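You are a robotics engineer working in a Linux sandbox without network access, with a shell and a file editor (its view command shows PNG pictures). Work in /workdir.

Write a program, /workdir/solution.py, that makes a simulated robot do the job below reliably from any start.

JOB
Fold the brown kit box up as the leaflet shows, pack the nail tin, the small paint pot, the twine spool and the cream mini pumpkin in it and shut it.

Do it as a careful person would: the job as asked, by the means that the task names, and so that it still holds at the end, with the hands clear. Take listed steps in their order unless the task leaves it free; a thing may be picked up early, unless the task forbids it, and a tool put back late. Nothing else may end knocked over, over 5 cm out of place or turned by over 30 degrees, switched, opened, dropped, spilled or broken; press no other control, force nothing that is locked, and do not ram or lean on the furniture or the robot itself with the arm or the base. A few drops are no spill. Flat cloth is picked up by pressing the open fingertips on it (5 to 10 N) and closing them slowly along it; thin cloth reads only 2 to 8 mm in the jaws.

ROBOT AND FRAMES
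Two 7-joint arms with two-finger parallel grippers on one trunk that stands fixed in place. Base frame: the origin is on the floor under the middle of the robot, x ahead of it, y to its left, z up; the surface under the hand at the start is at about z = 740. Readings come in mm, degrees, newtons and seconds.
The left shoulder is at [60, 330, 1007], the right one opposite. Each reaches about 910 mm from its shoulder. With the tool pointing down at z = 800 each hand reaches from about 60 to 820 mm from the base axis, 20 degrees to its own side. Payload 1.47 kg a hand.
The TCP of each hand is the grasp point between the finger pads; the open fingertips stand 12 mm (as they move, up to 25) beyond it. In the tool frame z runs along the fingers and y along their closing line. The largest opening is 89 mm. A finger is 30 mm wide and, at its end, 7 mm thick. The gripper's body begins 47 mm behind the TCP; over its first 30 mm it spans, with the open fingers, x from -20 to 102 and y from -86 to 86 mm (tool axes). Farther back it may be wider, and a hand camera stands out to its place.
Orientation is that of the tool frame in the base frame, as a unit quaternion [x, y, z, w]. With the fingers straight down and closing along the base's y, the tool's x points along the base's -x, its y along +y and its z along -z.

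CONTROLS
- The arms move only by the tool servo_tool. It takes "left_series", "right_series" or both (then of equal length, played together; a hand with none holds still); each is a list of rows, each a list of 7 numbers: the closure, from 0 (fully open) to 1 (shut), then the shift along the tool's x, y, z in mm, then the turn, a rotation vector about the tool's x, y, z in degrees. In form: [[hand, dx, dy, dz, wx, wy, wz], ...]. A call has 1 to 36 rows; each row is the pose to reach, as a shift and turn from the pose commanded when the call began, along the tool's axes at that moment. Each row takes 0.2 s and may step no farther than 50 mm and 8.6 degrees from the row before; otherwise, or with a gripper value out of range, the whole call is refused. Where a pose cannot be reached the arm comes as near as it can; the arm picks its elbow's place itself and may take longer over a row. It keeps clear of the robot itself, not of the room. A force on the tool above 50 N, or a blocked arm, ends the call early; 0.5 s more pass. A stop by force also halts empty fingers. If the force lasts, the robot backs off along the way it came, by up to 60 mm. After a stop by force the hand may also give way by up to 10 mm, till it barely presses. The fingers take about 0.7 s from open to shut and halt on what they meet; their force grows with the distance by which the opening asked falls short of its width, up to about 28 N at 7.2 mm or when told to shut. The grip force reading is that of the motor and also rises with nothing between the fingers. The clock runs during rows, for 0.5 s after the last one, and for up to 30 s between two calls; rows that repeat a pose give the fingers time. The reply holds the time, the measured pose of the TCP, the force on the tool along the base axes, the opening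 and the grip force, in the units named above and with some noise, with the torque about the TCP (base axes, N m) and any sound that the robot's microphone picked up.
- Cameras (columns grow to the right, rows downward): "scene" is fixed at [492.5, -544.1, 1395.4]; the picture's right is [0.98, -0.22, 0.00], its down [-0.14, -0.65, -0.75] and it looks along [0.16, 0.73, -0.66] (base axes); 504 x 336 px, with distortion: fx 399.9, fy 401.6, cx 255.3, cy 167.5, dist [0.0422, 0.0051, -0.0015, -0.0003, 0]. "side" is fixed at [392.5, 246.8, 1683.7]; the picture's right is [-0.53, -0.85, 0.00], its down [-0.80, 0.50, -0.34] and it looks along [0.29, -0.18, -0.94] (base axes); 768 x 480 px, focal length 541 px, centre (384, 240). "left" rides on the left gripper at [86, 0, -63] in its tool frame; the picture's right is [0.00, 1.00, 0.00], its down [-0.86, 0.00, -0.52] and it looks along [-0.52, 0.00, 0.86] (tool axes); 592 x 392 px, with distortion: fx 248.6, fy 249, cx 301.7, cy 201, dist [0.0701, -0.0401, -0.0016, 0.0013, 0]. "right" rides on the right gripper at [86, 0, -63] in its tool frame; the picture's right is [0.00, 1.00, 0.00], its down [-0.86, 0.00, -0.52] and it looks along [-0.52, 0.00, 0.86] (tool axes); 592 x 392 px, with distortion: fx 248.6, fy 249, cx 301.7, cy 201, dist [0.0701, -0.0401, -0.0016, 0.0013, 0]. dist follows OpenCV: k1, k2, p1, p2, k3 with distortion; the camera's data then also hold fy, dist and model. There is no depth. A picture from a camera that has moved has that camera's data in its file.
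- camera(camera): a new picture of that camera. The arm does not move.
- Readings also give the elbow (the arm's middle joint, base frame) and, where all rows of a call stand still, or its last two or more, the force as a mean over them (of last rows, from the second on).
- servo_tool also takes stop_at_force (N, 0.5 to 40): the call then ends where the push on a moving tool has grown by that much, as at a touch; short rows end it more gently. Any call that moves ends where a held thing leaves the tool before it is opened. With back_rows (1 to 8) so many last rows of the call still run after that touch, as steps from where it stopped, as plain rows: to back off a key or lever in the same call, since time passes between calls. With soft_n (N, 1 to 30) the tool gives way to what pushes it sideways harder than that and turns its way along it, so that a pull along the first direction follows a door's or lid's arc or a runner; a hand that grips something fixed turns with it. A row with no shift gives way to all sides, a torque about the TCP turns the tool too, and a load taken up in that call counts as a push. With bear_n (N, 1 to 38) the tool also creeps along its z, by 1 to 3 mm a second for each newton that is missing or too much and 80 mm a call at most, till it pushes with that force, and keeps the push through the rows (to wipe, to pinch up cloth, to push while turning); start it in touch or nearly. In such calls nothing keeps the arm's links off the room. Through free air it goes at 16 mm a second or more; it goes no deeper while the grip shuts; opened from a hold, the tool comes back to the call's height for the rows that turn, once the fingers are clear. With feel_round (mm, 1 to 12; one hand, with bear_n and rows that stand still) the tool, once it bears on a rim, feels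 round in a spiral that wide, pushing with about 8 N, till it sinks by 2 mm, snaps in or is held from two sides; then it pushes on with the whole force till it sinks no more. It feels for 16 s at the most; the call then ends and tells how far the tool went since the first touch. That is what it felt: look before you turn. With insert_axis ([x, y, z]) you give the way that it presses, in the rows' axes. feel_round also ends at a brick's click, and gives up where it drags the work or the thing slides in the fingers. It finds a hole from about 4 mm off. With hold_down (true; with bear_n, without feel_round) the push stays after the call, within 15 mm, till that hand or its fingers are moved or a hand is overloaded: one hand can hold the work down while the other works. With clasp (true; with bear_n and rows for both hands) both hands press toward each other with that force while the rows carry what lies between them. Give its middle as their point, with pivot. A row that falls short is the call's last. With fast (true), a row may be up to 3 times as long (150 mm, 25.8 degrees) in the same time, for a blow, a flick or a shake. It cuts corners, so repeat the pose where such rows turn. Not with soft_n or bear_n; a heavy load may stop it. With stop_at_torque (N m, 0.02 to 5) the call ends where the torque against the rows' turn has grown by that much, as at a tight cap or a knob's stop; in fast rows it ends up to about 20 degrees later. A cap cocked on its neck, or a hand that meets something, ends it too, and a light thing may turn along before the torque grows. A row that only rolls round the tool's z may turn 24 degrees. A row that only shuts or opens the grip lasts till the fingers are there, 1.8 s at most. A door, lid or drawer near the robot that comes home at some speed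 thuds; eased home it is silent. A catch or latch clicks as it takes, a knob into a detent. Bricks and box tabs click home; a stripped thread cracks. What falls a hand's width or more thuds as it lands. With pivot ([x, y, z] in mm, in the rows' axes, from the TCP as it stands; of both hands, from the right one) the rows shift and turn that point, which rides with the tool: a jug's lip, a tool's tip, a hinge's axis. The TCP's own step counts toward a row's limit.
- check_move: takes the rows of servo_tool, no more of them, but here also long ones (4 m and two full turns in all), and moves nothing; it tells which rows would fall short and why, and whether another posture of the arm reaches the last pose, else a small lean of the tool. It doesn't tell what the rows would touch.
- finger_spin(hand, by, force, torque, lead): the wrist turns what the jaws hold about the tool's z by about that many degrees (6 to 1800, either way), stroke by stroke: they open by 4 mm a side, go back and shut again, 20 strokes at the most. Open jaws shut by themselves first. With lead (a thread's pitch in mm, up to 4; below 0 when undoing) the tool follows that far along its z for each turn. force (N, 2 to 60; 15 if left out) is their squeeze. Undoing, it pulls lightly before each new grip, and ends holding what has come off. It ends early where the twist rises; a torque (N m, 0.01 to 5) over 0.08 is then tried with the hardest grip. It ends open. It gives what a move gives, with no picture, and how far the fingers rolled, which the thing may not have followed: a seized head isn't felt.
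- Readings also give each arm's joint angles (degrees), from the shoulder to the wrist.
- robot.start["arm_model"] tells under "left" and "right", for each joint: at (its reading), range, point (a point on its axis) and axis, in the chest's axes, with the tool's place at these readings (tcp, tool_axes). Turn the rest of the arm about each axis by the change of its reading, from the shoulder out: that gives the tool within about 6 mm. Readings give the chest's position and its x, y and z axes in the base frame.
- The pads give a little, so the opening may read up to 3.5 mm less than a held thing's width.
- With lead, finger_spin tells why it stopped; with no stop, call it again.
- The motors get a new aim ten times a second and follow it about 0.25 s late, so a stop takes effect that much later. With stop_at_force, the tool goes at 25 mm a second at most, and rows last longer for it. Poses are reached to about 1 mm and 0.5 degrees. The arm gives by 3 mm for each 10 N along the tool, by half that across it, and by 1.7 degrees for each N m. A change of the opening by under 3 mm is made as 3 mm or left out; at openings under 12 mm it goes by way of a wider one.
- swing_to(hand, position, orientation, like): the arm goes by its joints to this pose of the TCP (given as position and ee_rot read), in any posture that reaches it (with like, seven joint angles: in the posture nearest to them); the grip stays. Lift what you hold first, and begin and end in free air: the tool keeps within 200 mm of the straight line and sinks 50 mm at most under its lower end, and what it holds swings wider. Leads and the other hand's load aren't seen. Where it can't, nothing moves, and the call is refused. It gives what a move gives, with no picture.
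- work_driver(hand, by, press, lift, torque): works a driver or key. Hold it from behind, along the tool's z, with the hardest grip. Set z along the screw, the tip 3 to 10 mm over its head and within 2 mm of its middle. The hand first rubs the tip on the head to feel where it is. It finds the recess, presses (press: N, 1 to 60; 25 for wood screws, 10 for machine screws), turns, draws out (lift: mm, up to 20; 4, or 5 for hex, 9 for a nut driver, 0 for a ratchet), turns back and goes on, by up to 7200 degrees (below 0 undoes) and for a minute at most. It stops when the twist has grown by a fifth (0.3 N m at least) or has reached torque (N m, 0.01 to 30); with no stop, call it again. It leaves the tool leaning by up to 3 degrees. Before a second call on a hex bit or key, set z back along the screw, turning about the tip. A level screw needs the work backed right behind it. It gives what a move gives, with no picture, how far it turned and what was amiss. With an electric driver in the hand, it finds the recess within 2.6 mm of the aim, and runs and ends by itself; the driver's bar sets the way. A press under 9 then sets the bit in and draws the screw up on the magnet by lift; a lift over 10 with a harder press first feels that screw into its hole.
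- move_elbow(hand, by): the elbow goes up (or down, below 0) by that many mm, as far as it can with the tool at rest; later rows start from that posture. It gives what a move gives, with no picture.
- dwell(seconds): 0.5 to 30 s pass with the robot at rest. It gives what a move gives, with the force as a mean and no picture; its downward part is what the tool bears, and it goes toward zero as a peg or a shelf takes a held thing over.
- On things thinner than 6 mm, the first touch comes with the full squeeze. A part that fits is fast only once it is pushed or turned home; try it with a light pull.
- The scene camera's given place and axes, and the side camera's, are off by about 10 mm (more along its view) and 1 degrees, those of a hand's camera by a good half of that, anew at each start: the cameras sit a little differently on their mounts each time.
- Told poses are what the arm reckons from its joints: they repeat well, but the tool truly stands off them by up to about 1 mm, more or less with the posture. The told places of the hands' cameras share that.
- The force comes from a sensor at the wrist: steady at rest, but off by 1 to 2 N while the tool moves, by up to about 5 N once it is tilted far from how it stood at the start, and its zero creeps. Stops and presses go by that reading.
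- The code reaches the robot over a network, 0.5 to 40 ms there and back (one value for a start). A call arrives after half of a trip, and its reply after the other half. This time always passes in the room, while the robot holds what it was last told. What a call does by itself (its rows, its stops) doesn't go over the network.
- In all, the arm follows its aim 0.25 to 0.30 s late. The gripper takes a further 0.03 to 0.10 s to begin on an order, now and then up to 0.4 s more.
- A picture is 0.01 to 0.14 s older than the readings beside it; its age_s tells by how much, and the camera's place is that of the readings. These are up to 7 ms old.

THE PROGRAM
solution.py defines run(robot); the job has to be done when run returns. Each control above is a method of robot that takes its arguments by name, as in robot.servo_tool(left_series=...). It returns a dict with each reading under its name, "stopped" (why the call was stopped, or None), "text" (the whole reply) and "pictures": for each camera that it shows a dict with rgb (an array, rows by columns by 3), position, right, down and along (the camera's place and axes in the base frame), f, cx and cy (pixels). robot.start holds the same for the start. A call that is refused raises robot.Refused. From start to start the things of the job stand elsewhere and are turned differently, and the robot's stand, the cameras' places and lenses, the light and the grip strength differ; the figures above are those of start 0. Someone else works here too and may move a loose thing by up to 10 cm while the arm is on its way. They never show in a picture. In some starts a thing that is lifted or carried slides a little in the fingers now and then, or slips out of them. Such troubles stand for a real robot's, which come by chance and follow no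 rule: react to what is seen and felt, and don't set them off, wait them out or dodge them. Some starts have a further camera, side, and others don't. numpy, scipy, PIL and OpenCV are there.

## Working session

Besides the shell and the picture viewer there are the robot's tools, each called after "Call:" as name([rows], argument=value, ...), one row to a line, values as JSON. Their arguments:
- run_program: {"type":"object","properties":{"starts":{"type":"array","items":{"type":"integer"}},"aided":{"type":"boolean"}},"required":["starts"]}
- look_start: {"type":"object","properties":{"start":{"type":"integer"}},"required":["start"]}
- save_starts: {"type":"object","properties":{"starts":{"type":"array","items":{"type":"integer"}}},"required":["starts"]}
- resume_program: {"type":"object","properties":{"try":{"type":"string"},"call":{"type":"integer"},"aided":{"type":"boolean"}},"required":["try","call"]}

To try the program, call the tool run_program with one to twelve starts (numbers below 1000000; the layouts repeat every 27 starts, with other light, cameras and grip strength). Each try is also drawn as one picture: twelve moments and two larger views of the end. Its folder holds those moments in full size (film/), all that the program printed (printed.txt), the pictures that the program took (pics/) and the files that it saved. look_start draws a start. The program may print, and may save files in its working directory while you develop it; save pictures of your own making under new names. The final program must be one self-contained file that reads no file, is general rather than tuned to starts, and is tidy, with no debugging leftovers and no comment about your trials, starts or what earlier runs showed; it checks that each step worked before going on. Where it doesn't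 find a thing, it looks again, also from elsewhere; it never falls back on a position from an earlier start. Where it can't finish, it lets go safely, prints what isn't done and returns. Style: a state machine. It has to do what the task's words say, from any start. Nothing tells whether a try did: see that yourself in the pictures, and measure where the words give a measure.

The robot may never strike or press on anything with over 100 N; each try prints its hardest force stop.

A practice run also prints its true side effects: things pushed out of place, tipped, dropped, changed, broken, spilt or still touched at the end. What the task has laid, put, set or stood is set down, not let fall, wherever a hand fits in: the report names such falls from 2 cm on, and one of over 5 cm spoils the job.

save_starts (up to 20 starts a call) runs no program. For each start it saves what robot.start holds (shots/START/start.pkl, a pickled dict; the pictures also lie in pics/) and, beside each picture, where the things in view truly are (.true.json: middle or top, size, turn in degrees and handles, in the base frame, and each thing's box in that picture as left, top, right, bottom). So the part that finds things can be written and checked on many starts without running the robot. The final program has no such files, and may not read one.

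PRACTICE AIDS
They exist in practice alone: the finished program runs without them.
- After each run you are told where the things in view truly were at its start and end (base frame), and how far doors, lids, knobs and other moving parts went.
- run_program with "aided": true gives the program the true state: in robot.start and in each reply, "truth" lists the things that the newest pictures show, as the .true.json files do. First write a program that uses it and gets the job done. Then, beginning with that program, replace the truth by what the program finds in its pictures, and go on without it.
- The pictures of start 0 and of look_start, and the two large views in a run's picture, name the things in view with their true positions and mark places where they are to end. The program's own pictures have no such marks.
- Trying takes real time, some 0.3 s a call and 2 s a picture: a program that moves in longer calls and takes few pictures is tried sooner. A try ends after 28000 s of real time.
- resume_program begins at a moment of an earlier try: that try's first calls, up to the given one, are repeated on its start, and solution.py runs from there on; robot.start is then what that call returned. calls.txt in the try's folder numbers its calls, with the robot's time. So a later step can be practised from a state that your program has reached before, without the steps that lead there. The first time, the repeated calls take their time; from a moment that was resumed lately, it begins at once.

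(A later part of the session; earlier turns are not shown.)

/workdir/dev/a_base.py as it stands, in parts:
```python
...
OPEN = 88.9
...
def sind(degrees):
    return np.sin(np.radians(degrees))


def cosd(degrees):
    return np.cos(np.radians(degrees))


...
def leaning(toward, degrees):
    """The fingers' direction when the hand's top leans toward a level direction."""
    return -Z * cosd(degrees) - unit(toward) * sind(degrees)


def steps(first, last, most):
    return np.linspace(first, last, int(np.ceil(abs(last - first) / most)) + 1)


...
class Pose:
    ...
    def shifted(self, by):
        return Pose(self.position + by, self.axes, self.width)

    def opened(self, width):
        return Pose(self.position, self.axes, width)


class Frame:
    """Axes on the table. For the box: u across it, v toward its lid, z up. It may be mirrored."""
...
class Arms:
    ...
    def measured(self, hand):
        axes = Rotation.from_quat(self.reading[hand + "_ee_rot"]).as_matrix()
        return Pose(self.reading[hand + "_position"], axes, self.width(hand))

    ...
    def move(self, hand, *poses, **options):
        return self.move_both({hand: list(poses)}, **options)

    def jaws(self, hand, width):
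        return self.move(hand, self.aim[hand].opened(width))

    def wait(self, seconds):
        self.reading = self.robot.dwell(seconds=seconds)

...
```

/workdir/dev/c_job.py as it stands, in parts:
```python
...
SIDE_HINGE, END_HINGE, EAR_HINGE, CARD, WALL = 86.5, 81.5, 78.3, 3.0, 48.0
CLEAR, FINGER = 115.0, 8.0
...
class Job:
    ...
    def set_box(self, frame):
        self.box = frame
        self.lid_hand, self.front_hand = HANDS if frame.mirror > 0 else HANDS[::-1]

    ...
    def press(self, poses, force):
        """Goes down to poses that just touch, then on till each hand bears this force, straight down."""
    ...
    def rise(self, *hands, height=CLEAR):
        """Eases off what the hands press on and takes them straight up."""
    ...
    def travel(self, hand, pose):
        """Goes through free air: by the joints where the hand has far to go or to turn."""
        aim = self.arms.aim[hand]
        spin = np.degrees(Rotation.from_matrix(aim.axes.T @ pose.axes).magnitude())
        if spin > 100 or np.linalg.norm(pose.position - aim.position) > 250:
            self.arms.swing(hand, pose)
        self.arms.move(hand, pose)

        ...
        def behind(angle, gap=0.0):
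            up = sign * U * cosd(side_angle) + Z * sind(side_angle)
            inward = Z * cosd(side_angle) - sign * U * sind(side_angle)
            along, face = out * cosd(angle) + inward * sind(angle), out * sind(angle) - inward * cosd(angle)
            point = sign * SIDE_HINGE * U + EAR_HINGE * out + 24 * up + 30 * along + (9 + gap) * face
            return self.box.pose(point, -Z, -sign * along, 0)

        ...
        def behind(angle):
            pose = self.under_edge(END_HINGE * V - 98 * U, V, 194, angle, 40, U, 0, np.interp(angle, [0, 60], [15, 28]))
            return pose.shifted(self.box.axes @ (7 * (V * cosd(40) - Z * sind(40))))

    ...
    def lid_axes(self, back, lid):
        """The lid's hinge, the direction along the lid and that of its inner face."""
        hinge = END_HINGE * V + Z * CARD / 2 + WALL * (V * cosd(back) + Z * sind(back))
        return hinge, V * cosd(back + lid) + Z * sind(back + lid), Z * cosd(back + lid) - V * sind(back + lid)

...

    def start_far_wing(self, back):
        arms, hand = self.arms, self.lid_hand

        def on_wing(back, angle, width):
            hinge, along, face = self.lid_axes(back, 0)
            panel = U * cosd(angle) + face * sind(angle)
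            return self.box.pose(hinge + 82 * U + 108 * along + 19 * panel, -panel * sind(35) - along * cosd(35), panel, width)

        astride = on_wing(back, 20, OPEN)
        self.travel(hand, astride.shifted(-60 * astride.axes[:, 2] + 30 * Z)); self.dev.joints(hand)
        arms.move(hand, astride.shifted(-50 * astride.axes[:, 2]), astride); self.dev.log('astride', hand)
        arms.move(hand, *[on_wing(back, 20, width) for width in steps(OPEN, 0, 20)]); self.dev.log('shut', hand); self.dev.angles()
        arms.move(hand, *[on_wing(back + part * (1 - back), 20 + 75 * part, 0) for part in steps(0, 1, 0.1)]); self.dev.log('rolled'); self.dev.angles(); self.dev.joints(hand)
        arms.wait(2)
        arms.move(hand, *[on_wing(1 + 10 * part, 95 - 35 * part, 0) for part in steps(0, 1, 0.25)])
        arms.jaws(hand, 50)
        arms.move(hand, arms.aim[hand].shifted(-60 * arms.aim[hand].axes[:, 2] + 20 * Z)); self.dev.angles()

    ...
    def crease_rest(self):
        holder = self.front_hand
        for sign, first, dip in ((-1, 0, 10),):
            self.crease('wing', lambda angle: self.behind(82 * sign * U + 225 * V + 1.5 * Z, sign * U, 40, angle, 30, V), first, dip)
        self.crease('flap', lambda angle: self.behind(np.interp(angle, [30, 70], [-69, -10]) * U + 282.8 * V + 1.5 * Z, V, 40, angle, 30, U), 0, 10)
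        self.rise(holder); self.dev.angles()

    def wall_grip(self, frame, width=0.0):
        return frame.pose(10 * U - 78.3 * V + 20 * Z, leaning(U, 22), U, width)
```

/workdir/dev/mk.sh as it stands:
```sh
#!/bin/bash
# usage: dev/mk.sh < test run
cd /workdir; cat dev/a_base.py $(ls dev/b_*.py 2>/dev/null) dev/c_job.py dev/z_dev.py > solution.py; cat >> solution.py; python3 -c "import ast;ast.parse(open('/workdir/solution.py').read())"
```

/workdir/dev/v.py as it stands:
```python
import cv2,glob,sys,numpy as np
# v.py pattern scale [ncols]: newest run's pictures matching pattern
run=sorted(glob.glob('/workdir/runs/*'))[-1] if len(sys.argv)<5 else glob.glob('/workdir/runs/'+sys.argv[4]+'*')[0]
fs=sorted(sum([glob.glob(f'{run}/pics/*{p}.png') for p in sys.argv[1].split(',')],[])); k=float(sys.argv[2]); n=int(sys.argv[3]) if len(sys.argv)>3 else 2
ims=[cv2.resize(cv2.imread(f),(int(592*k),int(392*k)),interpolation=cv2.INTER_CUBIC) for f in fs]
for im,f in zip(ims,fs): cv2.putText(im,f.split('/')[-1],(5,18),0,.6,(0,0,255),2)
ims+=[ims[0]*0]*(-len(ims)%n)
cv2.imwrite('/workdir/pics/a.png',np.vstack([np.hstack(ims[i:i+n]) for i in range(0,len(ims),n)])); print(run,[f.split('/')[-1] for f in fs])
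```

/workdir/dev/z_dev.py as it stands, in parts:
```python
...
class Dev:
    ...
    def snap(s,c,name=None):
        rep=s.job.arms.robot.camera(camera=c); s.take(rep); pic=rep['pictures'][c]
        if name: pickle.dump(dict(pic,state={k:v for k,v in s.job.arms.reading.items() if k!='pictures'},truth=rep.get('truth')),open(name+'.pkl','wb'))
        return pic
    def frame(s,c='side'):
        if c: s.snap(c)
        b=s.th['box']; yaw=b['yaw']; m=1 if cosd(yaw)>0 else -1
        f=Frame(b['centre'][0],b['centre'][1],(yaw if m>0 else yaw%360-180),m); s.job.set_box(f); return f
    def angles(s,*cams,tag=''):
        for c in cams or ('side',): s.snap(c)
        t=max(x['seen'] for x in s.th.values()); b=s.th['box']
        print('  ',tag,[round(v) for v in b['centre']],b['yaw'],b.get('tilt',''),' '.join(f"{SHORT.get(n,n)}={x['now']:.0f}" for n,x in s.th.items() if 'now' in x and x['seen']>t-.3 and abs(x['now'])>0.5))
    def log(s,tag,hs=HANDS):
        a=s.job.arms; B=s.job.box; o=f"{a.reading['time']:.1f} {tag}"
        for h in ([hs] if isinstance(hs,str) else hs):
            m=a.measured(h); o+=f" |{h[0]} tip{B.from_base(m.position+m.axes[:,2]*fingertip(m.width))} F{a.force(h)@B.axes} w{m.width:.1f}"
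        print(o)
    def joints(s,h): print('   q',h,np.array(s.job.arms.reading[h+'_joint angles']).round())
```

```bash
cd /workdir; python3 - <<'EOF'
s=open('dev/c_job.py').read()
s=s.replace('''    def wall_grip(self''','''    def shut(self):
        arms, hand, holder = self.arms, self.lid_hand, self.front_hand
        pose = self.box.pose(-79 * V + 53 * Z, leaning(-V, 40), U)
        self.travel(holder, pose.shifted(60 * Z))
        self.press({holder: pose}, 10); self.dev.log('held'); self.dev.angles()

        def raising(angle):
            return self.behind(END_HINGE * V + 1.5 * Z, V, 201, angle, 40, U, np.interp(angle, [10, 60], [13, 28]))

        def lowering(angle):
            return self.behind(END_HINGE * V + 49.5 * Z, V, 153, angle, 40, U, 28)

        below = raising(6)
        above = below.shifted(-50 * below.axes[:, 2] + 20 * V @ self.box.axes.T)
        self.travel(hand, above.shifted(80 * Z))
        arms.move(hand, above, below)
        arms.move(hand, *[raising(angle) for angle in steps(6, 98, 6)]); self.dev.log('raised'); self.dev.angles()
        for a0, a1 in ((103, 130), (130, 145), (145, 160), (160, 170), (170, 180), (180, 183)):
            arms.move(hand, *[lowering(angle) for angle in steps(a0, a1, 4)]); self.dev.log(f'lowered {a1}'); self.dev.angles()
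        self.dev.snap('scene'); self.dev.snap(hand)
        arms.wait(3)
        arms.move(hand, *[lowering(angle) for angle in steps(183, 170, 3)], lowering(170).shifted(80 * Z)); self.dev.angles()
        self.rise(holder)
        arms.wait(5); self.dev.angles()

    def wall_grip(self''')
open('dev/c_job.py','w').write(s)
EOF
dev/mk.sh <<'EOF'
def run(robot):
    j=Job(robot); d=Dev(j); d.frame(); a=j.arms
    h=j.front_hand; l=j.lid_hand
    p=a.aim[h].shifted(-6*Z)
    a.move(h,p,p.shifted(52*U),pace=12); d.angles()
    b=d.frame(); j.set_box(Frame(b.origin[0],b.origin[1]+1,b.heading,-1))
    j.crease_rest()
    d.frame()
    j.shut()
    d.snap('scene'); d.angles(l,h)
EOF
```

```text
(no output)
```

Call:
resume_program(try="041_start15", call=239, aided=true)

```text
start 15: the program crashed; ended at 344 s after 5 calls; force stops 1, the hardest at 59 N; side effects: kit box lid is still touched; picture: runs/043_start15/film.png
truly, at the start (base frame, mm): brown kit box middle [544.0, 51.0, 741.0], turned 169.0 degrees; nail tin middle [733.0, 9.0, 753.0], turned -32.0 degrees; brown kit box inside top [544.0, 50.0, 743.0], turned 169.0 degrees; small paint pot middle [772.0, 210.0, 757.0], turned -19.0 degrees; twine spool middle [787.0, 92.0, 757.0], turned 103.0 degrees; cream mini pumpkin middle [818.0, -106.0, 758.0], turned 15.0 degrees; brown kit box right front ear middle [455.0, 177.0, 741.0], turned to -0.0 degrees (shut 90.0, open 0.0); brown kit box right lid wing middle [407.0, -136.0, 741.0], turned to 0.0 degrees (shut 90.0, open 0.0); brown kit box inner wall middle [574.0, 209.0, 741.0], turned to 0.0 degrees (shut 90.0, open 0.0); brown kit box lid middle [506.0, -151.0, 741.0], turned to 0.0 degrees (shut 90.0, open 0.0);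 brown kit box wall top middle [569.0, 182.0, 741.0], turned to -0.0 degrees (shut 90.0, open 0.0); brown kit box front wall middle [564.0, 155.0, 741.0], turned to -0.0 degrees (shut 90.0, open 0.0); brown kit box right back ear middle [416.0, -32.0, 741.0], turned to 0.0 degrees (shut 90.0, open 0.0); brown kit box back wall middle [525.0, -53.0, 741.0], turned to -0.0 degrees (shut 90.0, open 0.0); brown kit box lid flap middle [488.0, -246.0, 741.0], turned to 0.0 degrees (shut 90.0, open 0.0); brown kit box right side middle [435.0, 72.0, 741.0], turned to 0.0 degrees (shut 90.0, open 0.0)
truly, at the end (base frame, mm): brown kit box middle [451.0, 61.0, 754.0], turned 180.0 degrees; nail tin middle [733.0, 9.0, 753.0], turned -32.0 degrees; brown kit box inside top [451.0, 59.0, 755.0], turned 180.0 degrees; small paint pot middle [772.0, 210.0, 757.0], turned -19.0 degrees; twine spool middle [787.0, 92.0, 757.0], turned 103.0 degrees; cream mini pumpkin middle [818.0, -106.0, 758.0], turned 15.0 degrees; brown kit box back wall middle [450.0, -44.0, 741.0], turned to 8.7 degrees (shut 90.0, open 0.0); brown kit box lid middle [450.0, -145.0, 741.0], turned to 0.0 degrees (shut 90.0, open 0.0); brown kit box left lid wing middle [530.0, -148.0, 760.0], turned to 94.6 degrees (shut 90.0, open 0.0); brown kit box right back ear middle [391.0, -18.0, 766.0], turned to 94.1 degrees (shut 90.0, open 0.0); brown kit box left back ear middle [511.0, -17.0, 767.0], turned to 98.0 degrees (shut 90.0, open 0.0); brown kit box right lid wing middle [349.0, -147.0, 742.0], turned to 0.2 degrees (shut 90.0, open 0.0); brown kit box lid flap middle [449.0, -241.0, 742.0], turned to 0.1 degrees (shut 90.0, open 0.0); brown kit box left side middle [538.0, 56.0, 778.0], turned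 to 89.4 degrees (shut 90.0, open 0.0); brown kit box right side middle [364.0, 57.0, 778.0], turned to 88.9 degrees (shut 90.0, open 0.0); brown kit box inner wall middle [452.0, 131.0, 790.0], turned to 97.1 degrees (shut 90.0, open 0.0)
truly, parts that move: brown kit box right front ear turns from 90 (shut) to 0 (open) degrees: -0 at the start, -0 to -0 on the way, -0 at the end; brown kit box right lid wing turns from 90 (shut) to 0 (open) degrees: 0 at the start, 0 to 0.2 on the way, 0.2 at the end; brown kit box inner wall turns from 90 (shut) to 0 (open) degrees: 0 at the start, 0 to 97.1 on the way, 97.1 at the end; brown kit box lid turns from 90 (shut) to 0 (open) degrees: 0 at the start, 0 to 0 on the way, 0 at the end; brown kit box wall top turns from 90 (shut) to 0 (open) degrees: -0 at the start, -0 to 82 on the way, 82 at the end; brown kit box front wall turns from 90 (shut) to 0 (open) degrees: -0 at the start, -0 to -0 on the way, -0 at the end; brown kit box right back ear turns from 90 (shut) to 0 (open) degrees: 0 at the start, 0 to 94.2 on the way, 94.1 at the end; brown kit box back wall turns from 90 (shut) to 0 (open) degrees: -0 at the start, -0 to 9.1 on the way, 8.7 at the end
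344.3 !! stopped in row 4 (left hand): the force on the tool passed its limit at 59 N (the readings are from after the stop); the commanded pose is now the measured one  |l tip[  5.4 165.3   5.1] F[ 0.2 -0.7  2.9] w0.0
    [451, 61, 754] 180.0 9 back=9 beR=94 wL=95 beL=98 sR=89 sL=89 inner=97 top=82
Traceback (most recent call last):
  File "solution.py", line 586, in run
    j.crease_rest()
    ~~~~~~~~~~~~~^^
  File "solution.py", line 509, in crease_rest
    self.crease('wing', lambda angle: self.behind(82 * sign * U + 225 * V + 1.5 * Z, sign * U, 40, angle, 30, V), first, dip)
    ~~~~~~~~~~~^^^^^^^^^^^^^^^^^^^^^^^^^^^^^^^^^^^^^^^^^^^^^^^^^^^^^^^^^^^^^^^^^^^^^^^^^^^^^^^^^^^^^^^^^^^^^^^^^^^^^^^^^^^^^^
  File "solution.py", line 490, in crease
    self.travel(hand, above.shifted(65 * Z)); self.dev.joints(hand)
    ~~~~~~~~~~~^^^^^^^^^^^^^^^^^^^^^^^^^^^^^
  File "solution.py", line 262, in travel
    self.arms.swing(hand, pose)
    ~~~~~~~~~~~~~~~^^^^^^^^^^^^
  File "solution.py", line 173, in swing
    self.reading = self.robot.swing_to(hand=hand, position=pose.position.tolist(), orientation=orientation.tolist(),
                   ~~~~~~~~~~~~~~~~~~~^^^^^^^^^^^^^^^^^^^^^^^^^^^^^^^^^^^^^^^^^^^^^^^^^^^^^^^^^^^^^^^^^^^^^^^^^^^^^^
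Refused: it found no way there; nothing moved
```

```bash
cd /workdir; python3 - <<'EOF'
s=open('dev/c_job.py').read()
s=s.replace("if spin > 100 or np.linalg.norm(pose.position - aim.position) > 250:","if spin > 100:")
open('dev/c_job.py','w').write(s)
EOF
dev/mk.sh <<'EOF'
def run(robot):
    j=Job(robot); d=Dev(j); d.frame(); a=j.arms
    h=j.front_hand; l=j.lid_hand
    p=a.aim[h].shifted(3*Z)
    a.move(h,p,p.shifted(56*U),pace=12); a.move(h,a.aim[h].shifted(-3*Z-2*U)); d.log('dragged'); d.angles()
    b=d.frame(); j.set_box(Frame(b.origin[0],b.origin[1]+1,b.heading,-1))
    j.crease_rest()
    d.frame()
    j.shut()
    d.snap('scene'); d.angles(l,h)
EOF
```

```text
(no output)
```

Call:
resume_program(try="041_start15", call=239, aided=true)

```text
start 15: the program ran to its end; ended at 408 s after 60 calls; force stops 3, the hardest at 144 N; side effects: none; picture: runs/044_start15/film.png
truly, at the start (base frame, mm): brown kit box middle [544.0, 51.0, 741.0], turned 169.0 degrees; nail tin middle [733.0, 9.0, 753.0], turned -32.0 degrees; brown kit box inside top [544.0, 50.0, 743.0], turned 169.0 degrees; small paint pot middle [772.0, 210.0, 757.0], turned -19.0 degrees; twine spool middle [787.0, 92.0, 757.0], turned 103.0 degrees; cream mini pumpkin middle [818.0, -106.0, 758.0], turned 15.0 degrees; brown kit box right front ear middle [455.0, 177.0, 741.0], turned to -0.0 degrees (shut 90.0, open 0.0); brown kit box right lid wing middle [407.0, -136.0, 741.0], turned to 0.0 degrees (shut 90.0, open 0.0); brown kit box inner wall middle [574.0, 209.0, 741.0], turned to 0.0 degrees (shut 90.0, open 0.0); brown kit box lid middle [506.0, -151.0, 741.0], turned to 0.0 degrees (shut 90.0, open 0.0); brown kit box wall top middle [569.0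, 182.0, 741.0], turned to -0.0 degrees (shut 90.0, open 0.0); brown kit box front wall middle [564.0, 155.0, 741.0], turned to -0.0 degrees (shut 90.0, open 0.0); brown kit box right back ear middle [416.0, -32.0, 741.0], turned to 0.0 degrees (shut 90.0, open 0.0); brown kit box back wall middle [525.0, -53.0, 741.0], turned to -0.0 degrees (shut 90.0, open 0.0); brown kit box lid flap middle [488.0, -246.0, 741.0], turned to 0.0 degrees (shut 90.0, open 0.0); brown kit box right side middle [435.0, 72.0, 741.0], turned to 0.0 degrees (shut 90.0, open 0.0)
truly, at the end (base frame, mm): brown kit box middle [470.0, 51.0, 741.0], turned -179.0 degrees; nail tin middle [733.0, 9.0, 753.0], turned -32.0 degrees; brown kit box inside top [470.0, 49.0, 743.0], turned -179.0 degrees; small paint pot middle [772.0, 210.0, 757.0], turned -19.0 degrees; twine spool middle [787.0, 92.0, 757.0], turned 103.0 degrees; cream mini pumpkin middle [818.0, -106.0, 758.0], turned 15.0 degrees; brown kit box wall top middle [469.0, 129.0, 790.0], turned to 81.7 degrees (shut 90.0, open 0.0); brown kit box front wall middle [469.0, 133.0, 766.0], turned to 89.5 degrees (shut 90.0, open 0.0); brown kit box inner wall middle [469.0, 126.0, 767.0], turned to 97.3 degrees (shut 90.0, open 0.0); brown kit box left front ear middle [526.0, 130.0, 766.0], turned to 89.6 degrees (shut 90.0, open 0.0); brown kit box right side middle [383.0, 50.0, 766.0], turned to 88.9 degrees (shut 90.0, open 0.0); brown kit box left side middle [557.0, 52.0, 766.0], turned to 89.4 degrees (shut 90.0, open 0.0); brown kit box left back ear middle [531.0, -23.0, 766.0], turned to 97.7 degrees (shut 90.0, open 0.0); brown kit box right back ear middle [411.0, -26.0, 766.0], turned to 93.9 degrees (shut 90.0,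 open 0.0); brown kit box back wall middle [471.0, -55.0, 744.0], turned to 5.1 degrees (shut 90.0, open 0.0); brown kit box lid middle [473.0, -155.0, 748.0], turned to -3.2 degrees (shut 90.0, open 0.0)
truly, parts that move: brown kit box right front ear turns from 90 (shut) to 0 (open) degrees: -0 at the start, -0 to -0 on the way, -0 at the end; brown kit box right lid wing turns from 90 (shut) to 0 (open) degrees: 0 at the start, 0 to 0.2 on the way, 0.2 at the end; brown kit box inner wall turns from 90 (shut) to 0 (open) degrees: 0 at the start, 0 to 97.3 on the way, 97.3 at the end; brown kit box lid turns from 90 (shut) to 0 (open) degrees: 0 at the start, -3.3 to 0 on the way, -3.2 at the end; brown kit box wall top turns from 90 (shut) to 0 (open) degrees: -0 at the start, -0 to 82 on the way, 81.7 at the end; brown kit box front wall turns from 90 (shut) to 0 (open) degrees: -0 at the start, -0 to 89.5 on the way, 89.5 at the end; brown kit box right back ear turns from 90 (shut) to 0 (open) degrees: 0 at the start, 0 to 94.2 on the way, 93.9 at the end; brown kit box back wall turns from 90 (shut) to 0 (open) degrees: -0 at the start, -0 to 9.5 on the way, 5.1 at the end
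in row 3 (right hand): the force on the tool passed its limit at 56 N (the readings are from after the stop); the commanded pose is now the measured one  |r tip[-53.1 317.4   5.2] F[ 0.7 -1.3 -0.3] w0.0
363.7 flap |r tip[-53.1 317.4   5.2] F[ 0.7 -1.3 -0.3] w0.0
    [469, 60, 753] -180.0 8 back=8 beR=94 wL=95 beL=98 sR=89 sL=89 inner=97 top=82
    [469, 59, 753] -180.0 8 back=8 beR=94 wL=95 beL=98 sR=89 sL=89 inner=97 top=82
    [469, 60, 741] -180.0 0 back=10 beR=94 wL=95 beL=98 sR=89 sL=89 inner=97 top=82
378.3 held |l tip[  0.8 -78.9  53.1] F[-0.2 -0.2  9.4] w0.0 |r tip[-11.5 290.8  89.9] F[ 0.6 -1.4 -0.5] w0.0
    [470, 60, 741] -180.0 0 wL=95 beL=98 sR=89 sL=89 inner=97 top=82 front=90
385.5 raised |l tip[ -2.7 -78.8  48.5] F[-0.6 -0.5 -0.1] w0.0 |r tip[ -0.8  65.4 173.7] F[ 0.8 -1.7 -0.3] w0.0
    [470, 51, 741] -179.0 0 back=5 lid=-3 beR=94 wL=95 beL=98 sR=89 sL=89 inner=97 top=82 front=90
387.7 lowered 130 |l tip[ -2.7 -78.9  48.6] F[-0.8 -0.6  0.2] w0.0 |r tip[ -0.6   4.3 147.1] F[ 0.9 -1.7 -0.4] w0.0
    [470, 51, 741] -179.0 0 back=5 lid=-3 beR=94 wL=95 beL=98 sR=89 sL=89 inner=97 top=82 front=90
389.3 lowered 145 |l tip[ -2.7 -78.8  48.6] F[-0.6 -0.5  0.2] w0.0 |r tip[ -0.4 -18.4 122.9] F[ 1.  -1.6 -0.4] w0.0
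    [470, 51, 741] -179.0 0 back=5 lid=-3 beR=94 wL=95 beL=98 sR=89 sL=89 inner=97 top=82 front=90
390.9 lowered 160 |l tip[ -2.8 -78.8  48.6] F[-0.9 -0.5  0.1] w0.0 |r tip[ -0.4 -32.8  95.7] F[ 0.8 -1.8 -0.4] w0.0
    [470, 51, 741] -179.0 0 back=5 lid=-3 beR=94 wL=95 beL=98 sR=89 sL=89 inner=97 top=82 front=90
392.5 lowered 170 |l tip[ -2.8 -78.9  48.6] F[-0.8 -0.5  0.2] w0.0 |r tip[ -0.5 -39.4  76.3] F[ 0.9 -1.8 -0.3] w0.0
    [470, 51, 741] -179.0 0 back=5 lid=-3 beR=94 wL=95 beL=98 sR=89 sL=89 inner=97 top=82 front=90
393.9 lowered 180 |l tip[ -2.8 -78.8  48.6] F[-0.8 -0.4  0.3] w0.0 |r tip[ -0.7 -42.4  55.4] F[ 0.7 -1.7 -0.2] w0.0
    [470, 51, 741] -179.0 0 back=5 lid=-3 beR=94 wL=95 beL=98 sR=89 sL=89 inner=97 top=82 front=90
394.9 lowered 183 |l tip[ -2.8 -78.8  48.6] F[-0.7 -0.3  0. ] w0.0 |r tip[ -0.7 -42.5  50.1] F[ 0.7 -1.7 -0.2] w0.0
    [470, 51, 741] -179.0 0 back=5 lid=-3 beR=94 wL=95 beL=98 sR=89 sL=89 inner=97 top=82 front=90
    [470, 51, 741] -179.0 0 back=5 lid=-3 beR=94 beL=98 sR=89 sL=89 inner=97 top=82 front=90 feL=90
    [470, 51, 741] -179.0 0 back=5 lid=-3 beR=94 beL=98 sR=89 sL=89 inner=97 top=82 front=90 feL=90
    [470, 51, 741] -179.0 0 back=5 lid=-3 beR=94 beL=98 sR=89 sL=89 inner=97 top=82 front=90 feL=90
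```

```bash
cd /workdir; head -14 runs/044_start15/printed.txt | cut -c1-260; python3 - <<'EOF'
s=open('dev/c_job.py').read()
a=s.index('    def start_far_wing(self'); b=s.index('    def shut(self')
s=s[:a]+'''    def start_crease(self, part, back):
        """Takes the near wing (-1), the far wing (1) or the flap (0) between the fingers and turns it up."""
        arms, hand = self.arms, self.lid_hand

        def on_part(back, angle, width):
            hinge, along, face = self.lid_axes(back, 0)
            panel = (part * U if part else along) * cosd(angle) + face * sind(angle)
            if part:
                return self.box.pose(hinge + 82 * part * U + 110 * along + 20 * panel, -panel * sind(20) - along * cosd(20), panel, width)
            return self.box.pose(hinge + 153 * along + 16 * panel, -panel, U, width)

        low = back if part else 1
        astride = on_part(back, 15, OPEN)
        self.travel(hand, astride.shifted(-55 * astride.axes[:, 2] + 40 * Z)); self.dev.joints(hand)
        arms.move(hand, astride.shifted(-55 * astride.axes[:, 2]), astride, on_part(back, 15, 45), on_part(back, 15, 0), on_part(back, 15, 0)); self.dev.log('shut', hand); self.dev.angles()
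        arms.move(hand, *[on_part(back + share * (low - back), 15 + 80 * share, 0) for share in steps(0, 1, 0.09)]); self.dev.log('rolled'); self.dev.angles(); self.dev.joints(hand)
        arms.wait(2)
        released = on_part(back if part else 11, 58, 60)
        arms.move(hand, released.opened(0), released, released.shifted(-60 * released.axes[:, 2] + 20 * Z)); self.dev.angles()

    def crease(self, name, pose_at):
        arms, hand = self.arms, self.lid_hand
        first = pose_at(36)
        self.travel(hand, first.shifted(85 * Z)); self.dev.joints(hand)
        arms.move(hand, first); self.dev.log('below', hand)
        for a0, a1 in ((36, 150), (150, 192)):
            arms.move(hand, *[pose_at(angle) for angle in steps(a0, a1, 9)]); self.dev.log(name, hand); self.dev.angles()
        arms.wait(4)
        arms.move(hand, *[pose_at(angle) for angle in steps(178, 100, 20)])
        self.rise(hand, height=90); self.dev.angles()

    def crease_lid_parts(self):
        arms, holder = self.arms, self.front_hand
        pose = self.box.pose(165 * V + 4 * Z, leaning(-V, 30), U)
        arms.jaws(holder, 30)
        self.rise(holder)
        self.travel(holder, pose.shifted(CLEAR * Z))
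        self.press({holder: pose}, 25); self.dev.log('lid held'); self.dev.angles()
        self.crease('flap', lambda angle: self.behind(282.8 * V + 1.5 * Z, V, 40, angle, 22, U))
        for sign in (1, -1):
            self.crease('wing', lambda angle: self.behind(82 * sign * U + 225 * V + 1.5 * Z, sign * U, 40, angle, 22, V))
        self.rise(holder); self.dev.angles()

'''+s[b:]
open('dev/c_job.py','w').write(s)
EOF
dev/mk.sh <<'EOF'
def run(robot):
    j=Job(robot); d=Dev(j); d.frame(); a=j.arms
    h=j.front_hand; l=j.lid_hand
    a.aim[h]=a.measured(h).opened(0)
    a.move(l,a.aim[l].shifted(j.box.axes@(30*V+120*Z+40*U)))
    a.move(h,a.aim[h].shifted(54*U+1*Z),pace=12); d.angles(); d.frame()
    for part in (-1,1,0): j.start_crease(part,32)
    d.snap('scene'); d.frame()
    j.crease_lid_parts()
    d.snap('scene'); d.frame()
EOF
```

```text
345.6 dragged |l tip[ 45.5 168.    4.1] F[-12.   -0.1  27. ] w0.0 |r tip[ 91.2 223.6  90.2] F[-1.2  0.9 -0.4] w0.0
    [468, 60, 753] -180.0 8 back=8 beR=94 wL=95 beL=98 sR=89 sL=89 inner=97 top=82
   q right [ 15. -34.  29. 179. -22.  10. 154.]
349.5 !! out of reach right hand out of reach, approached as far as the arm can: row 1 (row 1: the arm would meet the robot's body; short by 11.0 mm and 0.0 degrees) |r tip[-142.4  225.6   53.6] F[ 0.7 -0.5  0.1] w0.0
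349.5 below |r tip[-142.4  225.6   53.6] F[ 0.7 -0.5  0.1] w0.0
350.3 !! out of reach right hand out of reach, approached as far as the arm can: row 1 (row 1: the arm would meet the robot's body; short by 36.0 mm and 0.0 degrees) |r tip[-142.4  225.6   53.8] F[ 0.7 -0.4 -0.1] w0.0
350.3 wing |r tip[-142.4  225.6   53.8] F[ 0.7 -0.4 -0.1] w0.0
    [468, 60, 753] -180.0 8 back=8 beR=94 wL=95 beL=98 sR=89 sL=89 inner=97 top=82
351.1 !! out of reach right hand out of reach, approached as far as the arm can: row 1 (row 1: the arm would meet the robot's body; short by 29.0 mm and 0.0 degrees) |r tip[-142.   225.7   52.9] F[ 0.7 -0.2  0.1] w0.0
351.1 wing |r tip[-142.   225.7   52.9] F[ 0.7 -0.2  0.1] w0.0
    [468, 60, 753] -180.0 8 back=8 beR=94 wL=95 beL=98 sR=89 sL=89 inner=97 top=82
356.4 !! out of reach right hand out of reach, approached as far as the arm can: row 1 (row 1: the arm would meet the robot's body; short by 33.0 mm and 0.0 degrees) |r tip[-141.9  225.9   53. ] F[ 0.7 -0.3  0.1] w0.0
    [468, 60, 753] -180.0 8 back=8 beR=94 wL=95 beL=98 sR=89 sL=89 inner=97 top=82
   q right [ 72. -60. -88. 150. -41.  50.  21.]
```

Call:
resume_program(try="040_start15", call=202, aided=true)

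```text
start 15: the program ran to its end; ended at 400 s after 78 calls; force stops 1, the hardest at 74 N; side effects: none; picture: runs/045_start15/film.png
truly, at the start (base frame, mm): brown kit box middle [544.0, 51.0, 741.0], turned 169.0 degrees; nail tin middle [733.0, 9.0, 753.0], turned -32.0 degrees; brown kit box inside top [544.0, 50.0, 743.0], turned 169.0 degrees; small paint pot middle [772.0, 210.0, 757.0], turned -19.0 degrees; twine spool middle [787.0, 92.0, 757.0], turned 103.0 degrees; cream mini pumpkin middle [818.0, -106.0, 758.0], turned 15.0 degrees; brown kit box right front ear middle [455.0, 177.0, 741.0], turned to -0.0 degrees (shut 90.0, open 0.0); brown kit box right lid wing middle [407.0, -136.0, 741.0], turned to 0.0 degrees (shut 90.0, open 0.0); brown kit box inner wall middle [574.0, 209.0, 741.0], turned to 0.0 degrees (shut 90.0, open 0.0); brown kit box lid middle [506.0, -151.0, 741.0], turned to 0.0 degrees (shut 90.0, open 0.0); brown kit box wall top middle [569.0, 182.0, 741.0], turned to -0.0 degrees (shut 90.0, open 0.0); brown kit box front wall middle [564.0, 155.0, 741.0], turned to -0.0 degrees (shut 90.0, open 0.0); brown kit box right back ear middle [416.0, -32.0, 741.0], turned to 0.0 degrees (shut 90.0, open 0.0); brown kit box back wall middle [525.0, -53.0, 741.0], turned to -0.0 degrees (shut 90.0, open 0.0); brown kit box lid flap middle [488.0, -246.0, 741.0], turned to 0.0 degrees (shut 90.0, open 0.0); brown kit box right side middle [435.0, 72.0, 741.0], turned to 0.0 degrees (shut 90.0, open 0.0)
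truly, at the end (base frame, mm): brown kit box middle [504.0, 66.0, 741.0], turned -178.0 degrees; nail tin middle [733.0, 9.0, 753.0], turned -32.0 degrees; brown kit box inside top [504.0, 64.0, 743.0], turned -178.0 degrees; small paint pot middle [772.0, 210.0, 757.0], turned -19.0 degrees; twine spool middle [787.0, 92.0, 757.0], turned 103.0 degrees; cream mini pumpkin middle [818.0, -106.0, 758.0], turned 15.0 degrees; brown kit box right lid wing middle [430.0, -141.0, 778.0], turned to 100.2 degrees (shut 90.0, open 0.0); brown kit box lid middle [509.0, -139.0, 759.0], turned to -0.4 degrees (shut 90.0, open 0.0); brown kit box lid flap middle [511.0, -208.0, 789.0], turned to 100.3 degrees (shut 90.0, open 0.0); brown kit box left lid wing middle [588.0, -137.0, 778.0], turned to 100.2 degrees (shut 90.0, open 0.0); brown kit box back wall middle [506.0, -39.0, 745.0], turned to 8.4 degrees (shut 90.0, open 0.0); brown kit box right back ear middle [446.0, -12.0, 766.0], turned to 94.1 degrees (shut 90.0, open 0.0); brown kit box left back ear middle [566.0, -7.0, 766.0], turned to 98.0 degrees (shut 90.0, open 0.0); brown kit box right side middle [417.0, 64.0, 766.0], turned to 88.9 degrees (shut 90.0, open 0.0); brown kit box left side middle [590.0, 68.0, 766.0], turned to 89.4 degrees (shut 90.0, open 0.0); brown kit box wall top middle [502.0, 145.0, 790.0], turned to 81.7 degrees (shut 90.0, open 0.0)
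truly, parts that move: brown kit box right front ear turns from 90 (shut) to 0 (open) degrees: -0 at the start, -0 to -0 on the way, -0 at the end; brown kit box right lid wing turns from 90 (shut) to 0 (open) degrees: 0 at the start, 0 to 172 on the way, 100.2 at the end; brown kit box inner wall turns from 90 (shut) to 0 (open) degrees: 0 at the start, 0 to 97.3 on the way, 97.3 at the end; brown kit box lid turns from 90 (shut) to 0 (open) degrees: 0 at the start, -2.5 to 0.4 on the way, -0.4 at the end; brown kit box wall top turns from 90 (shut) to 0 (open) degrees: -0 at the start, -0 to 83.6 on the way, 81.7 at the end; brown kit box front wall turns from 90 (shut) to 0 (open) degrees: -0 at the start, -0 to 89.6 on the way, 89.5 at the end; brown kit box right back ear turns from 90 (shut) to 0 (open) degrees: 0 at the start, 0 to 94.3 on the way, 94.1 at the end; brown kit box back wall turns from 90 (shut) to 0 (open) degrees: -0 at the start, -0 to 32.7 on the way, 8.4 at the end
263.6 120.1] F[ 0.9 -4.1 -0.4] w2.9
    [500, 61, 742] 180.0 0 top=83 inner=97 front=90 feL=90 sL=89 flap=14 sR=89 wR=52 wL=52
332.4 rolled |l tip[  6.2 -79.   17.2] F[-0.2  3.4  0.2] w9.6 |r tip[  0.8 281.2  21.9] F[-0.7 -3.1  0.4] w3.2
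    [500, 62, 742] 180.0 0 top=83 inner=97 front=90 feL=90 sL=89 flap=94 sR=89 wR=52 wL=52
   q right [  2.  16.  14. 130. -16.  37.  28.]
    [500, 62, 742] 180.0 0 top=83 inner=97 front=90 feL=90 sL=89 flap=51 sR=89 beL=98 lid=-1 beR=94
348.8 lid held |l tip[  0.7 164.8   3.8] F[-1.6 -1.3 26.5] w0.0 |r tip[  0.4 307.3 131.7] F[ 0.3 -0.9 -0.3] w59.5
    [501, 62, 752] 180.0 7 inner=97 sL=89 flap=50 sR=89 wR=52 beL=98 beR=94 back=7 wL=52
   q right [-22.   6.  22. 132.  28.  47. -21.]
350.6 below |r tip[ -0.9 319.4   9.6] F[ 0.3 -0.9 -0.1] w0.0
354.0 flap |r tip[  0.  261.9  19.8] F[0.5 0.7 2.3] w0.0
    [501, 62, 752] 180.0 7 inner=97 sL=89 flap=142 sR=89 wR=52 beL=98 beR=94 back=7 wL=52
355.8 flap |r tip[  0.  255.4   6.5] F[-1.3 -0.1  7.9] w0.0
    [501, 62, 752] 180.0 7 inner=97 sL=89 flap=172 sR=89 wR=52 beL=98 beR=94 back=7 wL=52
    [501, 62, 752] 180.0 7 inner=97 sL=89 flap=100 sR=89 wR=52 beL=98 beR=94 back=7 wL=52
   q right [ 10.  51.   7.  58.   1.  92. 106.]
369.3 below |r tip[118.  225.1   9.6] F[-0.7  0.3  0.2] w0.0
372.6 wing |r tip[ 61.7 225.3  20.7] F[1.9 1.2 2.6] w0.0
    [501, 62, 752] 180.0 7 inner=97 sL=89 flap=100 sR=89 wR=52 beL=98 beR=94 back=7 wL=140
374.4 wing |r tip[ 54.8 225.1   6.5] F[-0.6  1.3  6.5] w0.0
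    [501, 62, 752] 180.0 7 inner=97 sL=89 flap=100 sR=89 wR=52 beL=98 beR=94 back=7 wL=172
    [501, 62, 752] 180.0 7 inner=97 sL=89 flap=100 sR=89 wR=52 beL=98 beR=94 back=7 wL=100
   q right [ 14. -23.  19. 166. -15.  17. 136.]
385.4 !! stopped in row 2 (right hand): the force on the tool passed its limit at 74 N (the readings are from after the stop); the commanded pose is now the measured one  |r tip[-116.4  225.7   19.8] F[-1.9  1.1  3.2] w0.0
385.4 below |r tip[-116.4  225.7   19.8] F[-1.9  1.1  3.2] w0.0
388.8 wing |r tip[-59.  223.2  19.3] F[-1.1 -0.7  5.1] w0.0
    [504, 65, 752] -178.0 7 inner=97 sL=89 flap=100 sR=89 wR=135 beL=98 beR=94 back=7 wL=100
390.6 wing |r tip[-52.1 222.9   6. ] F[-1.9 -0.3 10.6] w0.0
    [504, 65, 752] -178.0 7 inner=97 sL=89 flap=100 sR=89 wR=172 beL=98 beR=94 back=7 wL=100
    [504, 65, 752] -178.0 7 inner=97 sL=89 flap=100 sR=89 wR=100 beL=98 beR=94 back=7 wL=100
    [504, 66, 741] -178.0 0 top=82 sL=89 flap=100 sR=89 wR=100 beL=98 beR=94 back=8 wL=100
```

```bash
cd /workdir; head -22 runs/045_start15/printed.txt | cut -c1-220; tail -4 runs/045_start15/calls.txt; python3 - <<'EOF'
s=open('dev/c_job.py').read()
s=s.replace('''        below = raising(6)
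        above = below.shifted(-50 * below.axes[:, 2] + 20 * V @ self.box.axes.T)
        self.travel(hand, above.shifted(80 * Z))
        arms.move(hand, above, below)
''','''        below = raising(5.5)
        above = below.shifted(30 * V @ self.box.axes.T)
        self.travel(hand, above.shifted(110 * Z))
        arms.move(hand, above, below); self.dev.log('below'); self.dev.angles()
''')
open('dev/c_job.py','w').write(s)
EOF
dev/mk.sh <<'EOF'
def run(robot):
    j=Job(robot); d=Dev(j); d.frame(); a=j.arms
    h=j.front_hand; l=j.lid_hand
    j.shut()
    d.snap('scene'); d.angles(l,h)
EOF
```

```text
    [501, 62, 742] 180.0 0 top=84 inner=97 front=90 feL=90 sL=90 sR=89 beL=98 beR=94 back=32
   q right [  54.  -56.  -66.  174.    9.   16. -170.]
300.0 shut |r tip[-101.1  212.6   89.9] F[ 1.6 -2.5 -0.4] w3.2
    [500, 62, 742] 180.0 0 top=84 inner=97 front=90 feL=90 sL=90 sR=89 wR=14 beL=98 lid=-1
303.2 rolled |l tip[  6.9 -80.   17.5] F[ 0.7 -1.8  0.3] w9.6 |r tip[-79.6 205.  102.5] F[-1.3 -0.2 -0.2] w3.2
    [501, 63, 742] -180.0 0 top=84 inner=97 front=90 feL=90 sL=90 sR=89 wR=95 beL=98 lid=-2
   q right [ 91. -25. -81. 148.  24.  34. -96.]
    [501, 62, 742] 180.0 0 top=84 inner=97 front=90 feL=90 sL=90 sR=89 wR=52 beL=98
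   q right [-18.  46.  20.  74.  34.  89. -35.]
315.1 shut |r tip[101.1 212.8  90.6] F[-0.4 -2.3 -0.6] w3.2
    [501, 62, 742] -180.0 0 top=84 inner=97 front=90 feL=90 sL=90 sR=89 beL=98 lid=-1 wL=14
318.4 rolled |l tip[  6.6 -79.2  17.3] F[0.1 1.3 0.9] w9.6 |r tip[ 80.6 205.2 103. ] F[ 0.7 -4.  -1.1] w3.2
    [501, 62, 742] -180.0 0 top=84 inner=97 front=90 feL=90 sL=90 sR=89 beL=98 wL=95
   q right [ -25.   24.   35.  116.   36.   44. -114.]
    [501, 62, 742] 180.0 0 top=83 inner=97 front=90 feL=90 sL=90 sR=89 beL=98 beR=94 wL=52
   q right [-27.   1.  19. 125.  46.  69. -32.]
329.2 shut |r tip[ -0.  263.6 120.1] F[ 0.9 -4.1 -0.4] w2.9
    [500, 61, 742] 180.0 0 top=83 inner=97 front=90 feL=90 sL=89 flap=14 sR=89 wR=52 wL=52
332.4 rolled |l tip[  6.2 -79.   17.2] F[-0.2  3.4  0.2] w9.6 |r tip[  0.8 281.2  21.9] F[-0.7 -3.1  0.4] w3.2
    [500, 62, 742] 180.0 0 top=83 inner=97 front=90 feL=90 sL=89 flap=94 sR=89 wR=52 wL=52
   q right [  2.  16.  14. 130. -16.  37.  28.]
    [500, 62, 742] 180.0 0 top=83 inner=97 front=90 feL=90 sL=89 flap=51 sR=89 beL=98 lid=-1 beR=94
277 399.5 s servo_tool
278 399.6 s camera
279 399.6 s camera
280 399.6 s camera
```

Call:
resume_program(try="045_start15", call=277, aided=true)

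```text
start 15: the program ran to its end; ended at 436 s after 35 calls; force stops 1, the hardest at 74 N; side effects: kit box lid is still touched; picture: runs/046_start15/film.png
truly, at the start (base frame, mm): brown kit box middle [544.0, 51.0, 741.0], turned 169.0 degrees; nail tin middle [733.0, 9.0, 753.0], turned -32.0 degrees; brown kit box inside top [544.0, 50.0, 743.0], turned 169.0 degrees; small paint pot middle [772.0, 210.0, 757.0], turned -19.0 degrees; twine spool middle [787.0, 92.0, 757.0], turned 103.0 degrees; cream mini pumpkin middle [818.0, -106.0, 758.0], turned 15.0 degrees; brown kit box right front ear middle [455.0, 177.0, 741.0], turned to -0.0 degrees (shut 90.0, open 0.0); brown kit box right lid wing middle [407.0, -136.0, 741.0], turned to 0.0 degrees (shut 90.0, open 0.0); brown kit box inner wall middle [574.0, 209.0, 741.0], turned to 0.0 degrees (shut 90.0, open 0.0); brown kit box lid middle [506.0, -151.0, 741.0], turned to 0.0 degrees (shut 90.0, open 0.0); brown kit box wall top middle [569.0, 182.0, 741.0], turned to -0.0 degrees (shut 90.0, open 0.0); brown kit box front wall middle [564.0, 155.0, 741.0], turned to -0.0 degrees (shut 90.0, open 0.0); brown kit box right back ear middle [416.0, -32.0, 741.0], turned to 0.0 degrees (shut 90.0, open 0.0); brown kit box back wall middle [525.0, -53.0, 741.0], turned to -0.0 degrees (shut 90.0, open 0.0); brown kit box lid flap middle [488.0, -246.0, 741.0], turned to 0.0 degrees (shut 90.0, open 0.0); brown kit box right side middle [435.0, 72.0, 741.0], turned to 0.0 degrees (shut 90.0, open 0.0)
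truly, at the end (base frame, mm): brown kit box middle [504.0, 66.0, 741.0], turned -179.0 degrees; nail tin middle [733.0, 9.0, 753.0], turned -32.0 degrees; brown kit box inside top [504.0, 64.0, 743.0], turned -179.0 degrees; small paint pot middle [772.0, 210.0, 757.0], turned -19.0 degrees; twine spool middle [787.0, 92.0, 757.0], turned 103.0 degrees; cream mini pumpkin middle [818.0, -106.0, 758.0], turned 15.0 degrees; brown kit box lid flap middle [504.0, 55.0, 902.0], turned to 100.1 degrees (shut 90.0, open 0.0); brown kit box wall top middle [502.0, 144.0, 790.0], turned to 81.7 degrees (shut 90.0, open 0.0); brown kit box inner wall middle [502.0, 140.0, 767.0], turned to 97.3 degrees (shut 90.0, open 0.0); brown kit box front wall middle [502.0, 148.0, 766.0], turned to 89.5 degrees (shut 90.0, open 0.0); brown kit box lid middle [506.0, 1.0, 849.0], turned to 59.3 degrees (shut 90.0, open 0.0); brown kit box left front ear middle [559.0, 146.0, 766.0], turned to 89.6 degrees (shut 90.0, open 0.0); brown kit box left lid wing middle [584.0, 20.0, 843.0], turned to 100.0 degrees (shut 90.0, open 0.0); brown kit box right lid wing middle [427.0, 16.0, 843.0], turned to 100.0 degrees (shut 90.0, open 0.0); brown kit box right side middle [417.0, 64.0, 766.0], turned to 89.4 degrees (shut 90.0, open 0.0); brown kit box left side middle [591.0, 68.0, 766.0], turned to 89.5 degrees (shut 90.0, open 0.0)
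truly, parts that move: brown kit box right front ear turns from 90 (shut) to 0 (open) degrees: -0 at the start, -0 to -0 on the way, -0 at the end; brown kit box right lid wing turns from 90 (shut) to 0 (open) degrees: 0 at the start, 0 to 172 on the way, 100 at the end; brown kit box inner wall turns from 90 (shut) to 0 (open) degrees: 0 at the start, 0 to 97.3 on the way, 97.3 at the end; brown kit box lid turns from 90 (shut) to 0 (open) degrees: 0 at the start, -2.5 to 91.1 on the way, 59.3 at the end; brown kit box wall top turns from 90 (shut) to 0 (open) degrees: -0 at the start, -0 to 83.6 on the way, 81.7 at the end; brown kit box front wall turns from 90 (shut) to 0 (open) degrees: -0 at the start, -0 to 89.6 on the way, 89.5 at the end; brown kit box right back ear turns from 90 (shut) to 0 (open) degrees: 0 at the start, 0 to 94.3 on the way, 89.4 at the end; brown kit box back wall turns from 90 (shut) to 0 (open) degrees: -0 at the start, -0 to 90.7 on the way, 90.6 at the end
404.8 held |l tip[  0.4 -77.   54. ] F[ 0.  -0.3  9.1] w0.0 |r tip[-97.4 225.4  90. ] F[ 0.4 -0.3  0.1] w0.0
    [504, 66, 741] -179.0 0 wR=100 flap=100 beR=94 sR=89 sL=89 top=82 front=90 inner=97 feL=90
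410.2 below |l tip[  0.3 -77.   54. ] F[-0.2 -0.6  8.9] w0.0 |r tip[ -0.6 278.5   4.1] F[ 1.1 -1.7 -0.2] w0.0
    [504, 66, 741] -179.0 0 wR=100 flap=100 wL=100 sR=89 sL=89 top=82 front=90 inner=97 feL=90
414.2 raised |l tip[  0.3 -77.6  53.6] F[-0.6 -1.7  9. ] w0.0 |r tip[  0.4  64.2 173.2] F[ 1.  -0.9 -0.4] w0.0
    [504, 66, 743] -179.0 1 wR=100 lid=8 flap=100 wL=100 sR=89 sL=89 top=82 front=90 inner=97 feL=90
416.4 lowered 130 |l tip[  0.3 -77.5  53.6] F[-0.5 -1.9  9.3] w0.0 |r tip[  0.3   3.3 146.5] F[ 0.5 -0.7  0.2] w0.0
    [504, 66, 743] -179.0 1 wR=100 lid=38 flap=100 wL=100 sR=89 sL=89 top=82 front=90 inner=97 feL=90
418.0 lowered 145 |l tip[  0.3 -77.1  53.6] F[-0.9 -0.9  9.1] w0.0 |r tip[  0.1 -20.1 122.9] F[ 0.8 -0.7  0.2] w0.0
    [504, 66, 742] -179.0 0 wR=100 lid=54 flap=100 wL=100 sR=89 sL=89 top=82 front=90 inner=97 feL=90
419.6 lowered 160 |l tip[  0.2 -76.8  53.8] F[-0.5 -0.8  8.8] w0.0 |r tip[ -0.4 -35.1  95.9] F[ 1.2 -1.1  0.6] w0.0
    [504, 66, 742] -179.0 0 wR=100 lid=68 flap=100 wL=100 sR=89 sL=89 top=82 front=90 inner=97 feL=90
421.0 lowered 170 |l tip[  0.2 -76.8  53.8] F[-0.5 -0.7  8.8] w0.0 |r tip[ -0.2 -41.   76.2] F[ 1.5 -1.6  0.5] w0.0
    [504, 66, 741] -179.0 0 wR=100 lid=78 flap=100 wL=100 sR=89 sL=89 top=82 front=90 inner=97 feL=90
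422.6 lowered 180 |l tip[  0.3 -77.   53.9] F[ 0.3 -0.3  7.9] w0.0 |r tip[ -0.3 -44.1  55.8] F[ 0.5 -1.9  0.6] w0.0
    [504, 66, 741] -179.0 0 wR=100 lid=88 flap=100 wL=100 sR=89 sL=89 top=82 front=90 inner=97 feL=90
423.5 lowered 183 |l tip[  0.3 -77.   53.9] F[ 0.1 -0.4  8.3] w0.0 |r tip[  0.3 -44.   50.6] F[ 0.4 -2.2  1.6] w0.0
    [504, 66, 741] -179.0 0 wR=100 lid=91 flap=100 wL=100 sR=89 sL=90 top=82 front=90 inner=97 feL=90
    [504, 66, 741] -179.0 0 wR=100 lid=59 flap=100 wL=100 sR=89 sL=90 top=82 front=90 inner=97 feL=90
    [504, 66, 741] -179.0 0 wR=100 lid=59 flap=100 wL=100 sR=89 sL=90 top=82 front=90 inner=97 feL=90
    [504, 66, 742] -179.0 0 wR=100 lid=59 flap=100 wL=100 sR=89 sL=90 top=82 front=90 inner=97 feL=90
```

```bash
cd /workdir; tail -24 runs/046_start15/calls.txt; python3 dev/v.py scene,right,left 1.3 2
```

```text
289 414.2 s camera
290 416.4 s servo_tool
291 416.4 s camera
292 418.0 s servo_tool
293 418.0 s camera
294 419.6 s servo_tool
295 419.6 s camera
296 421.0 s servo_tool
297 421.0 s camera
298 422.6 s servo_tool
299 422.6 s camera
300 423.5 s servo_tool
301 423.6 s camera
302 423.6 s camera
303 423.6 s camera
304 427.1 s dwell
305 429.3 s servo_tool
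306 429.3 s camera
307 430.8 s servo_tool
308 436.4 s dwell
309 436.4 s camera
310 436.4 s camera
311 436.4 s camera
312 436.4 s camera
/workdir/runs/046_start15 ['354_scene.png', '355_right.png', '362_scene.png', '363_right.png', '364_left.png']
```

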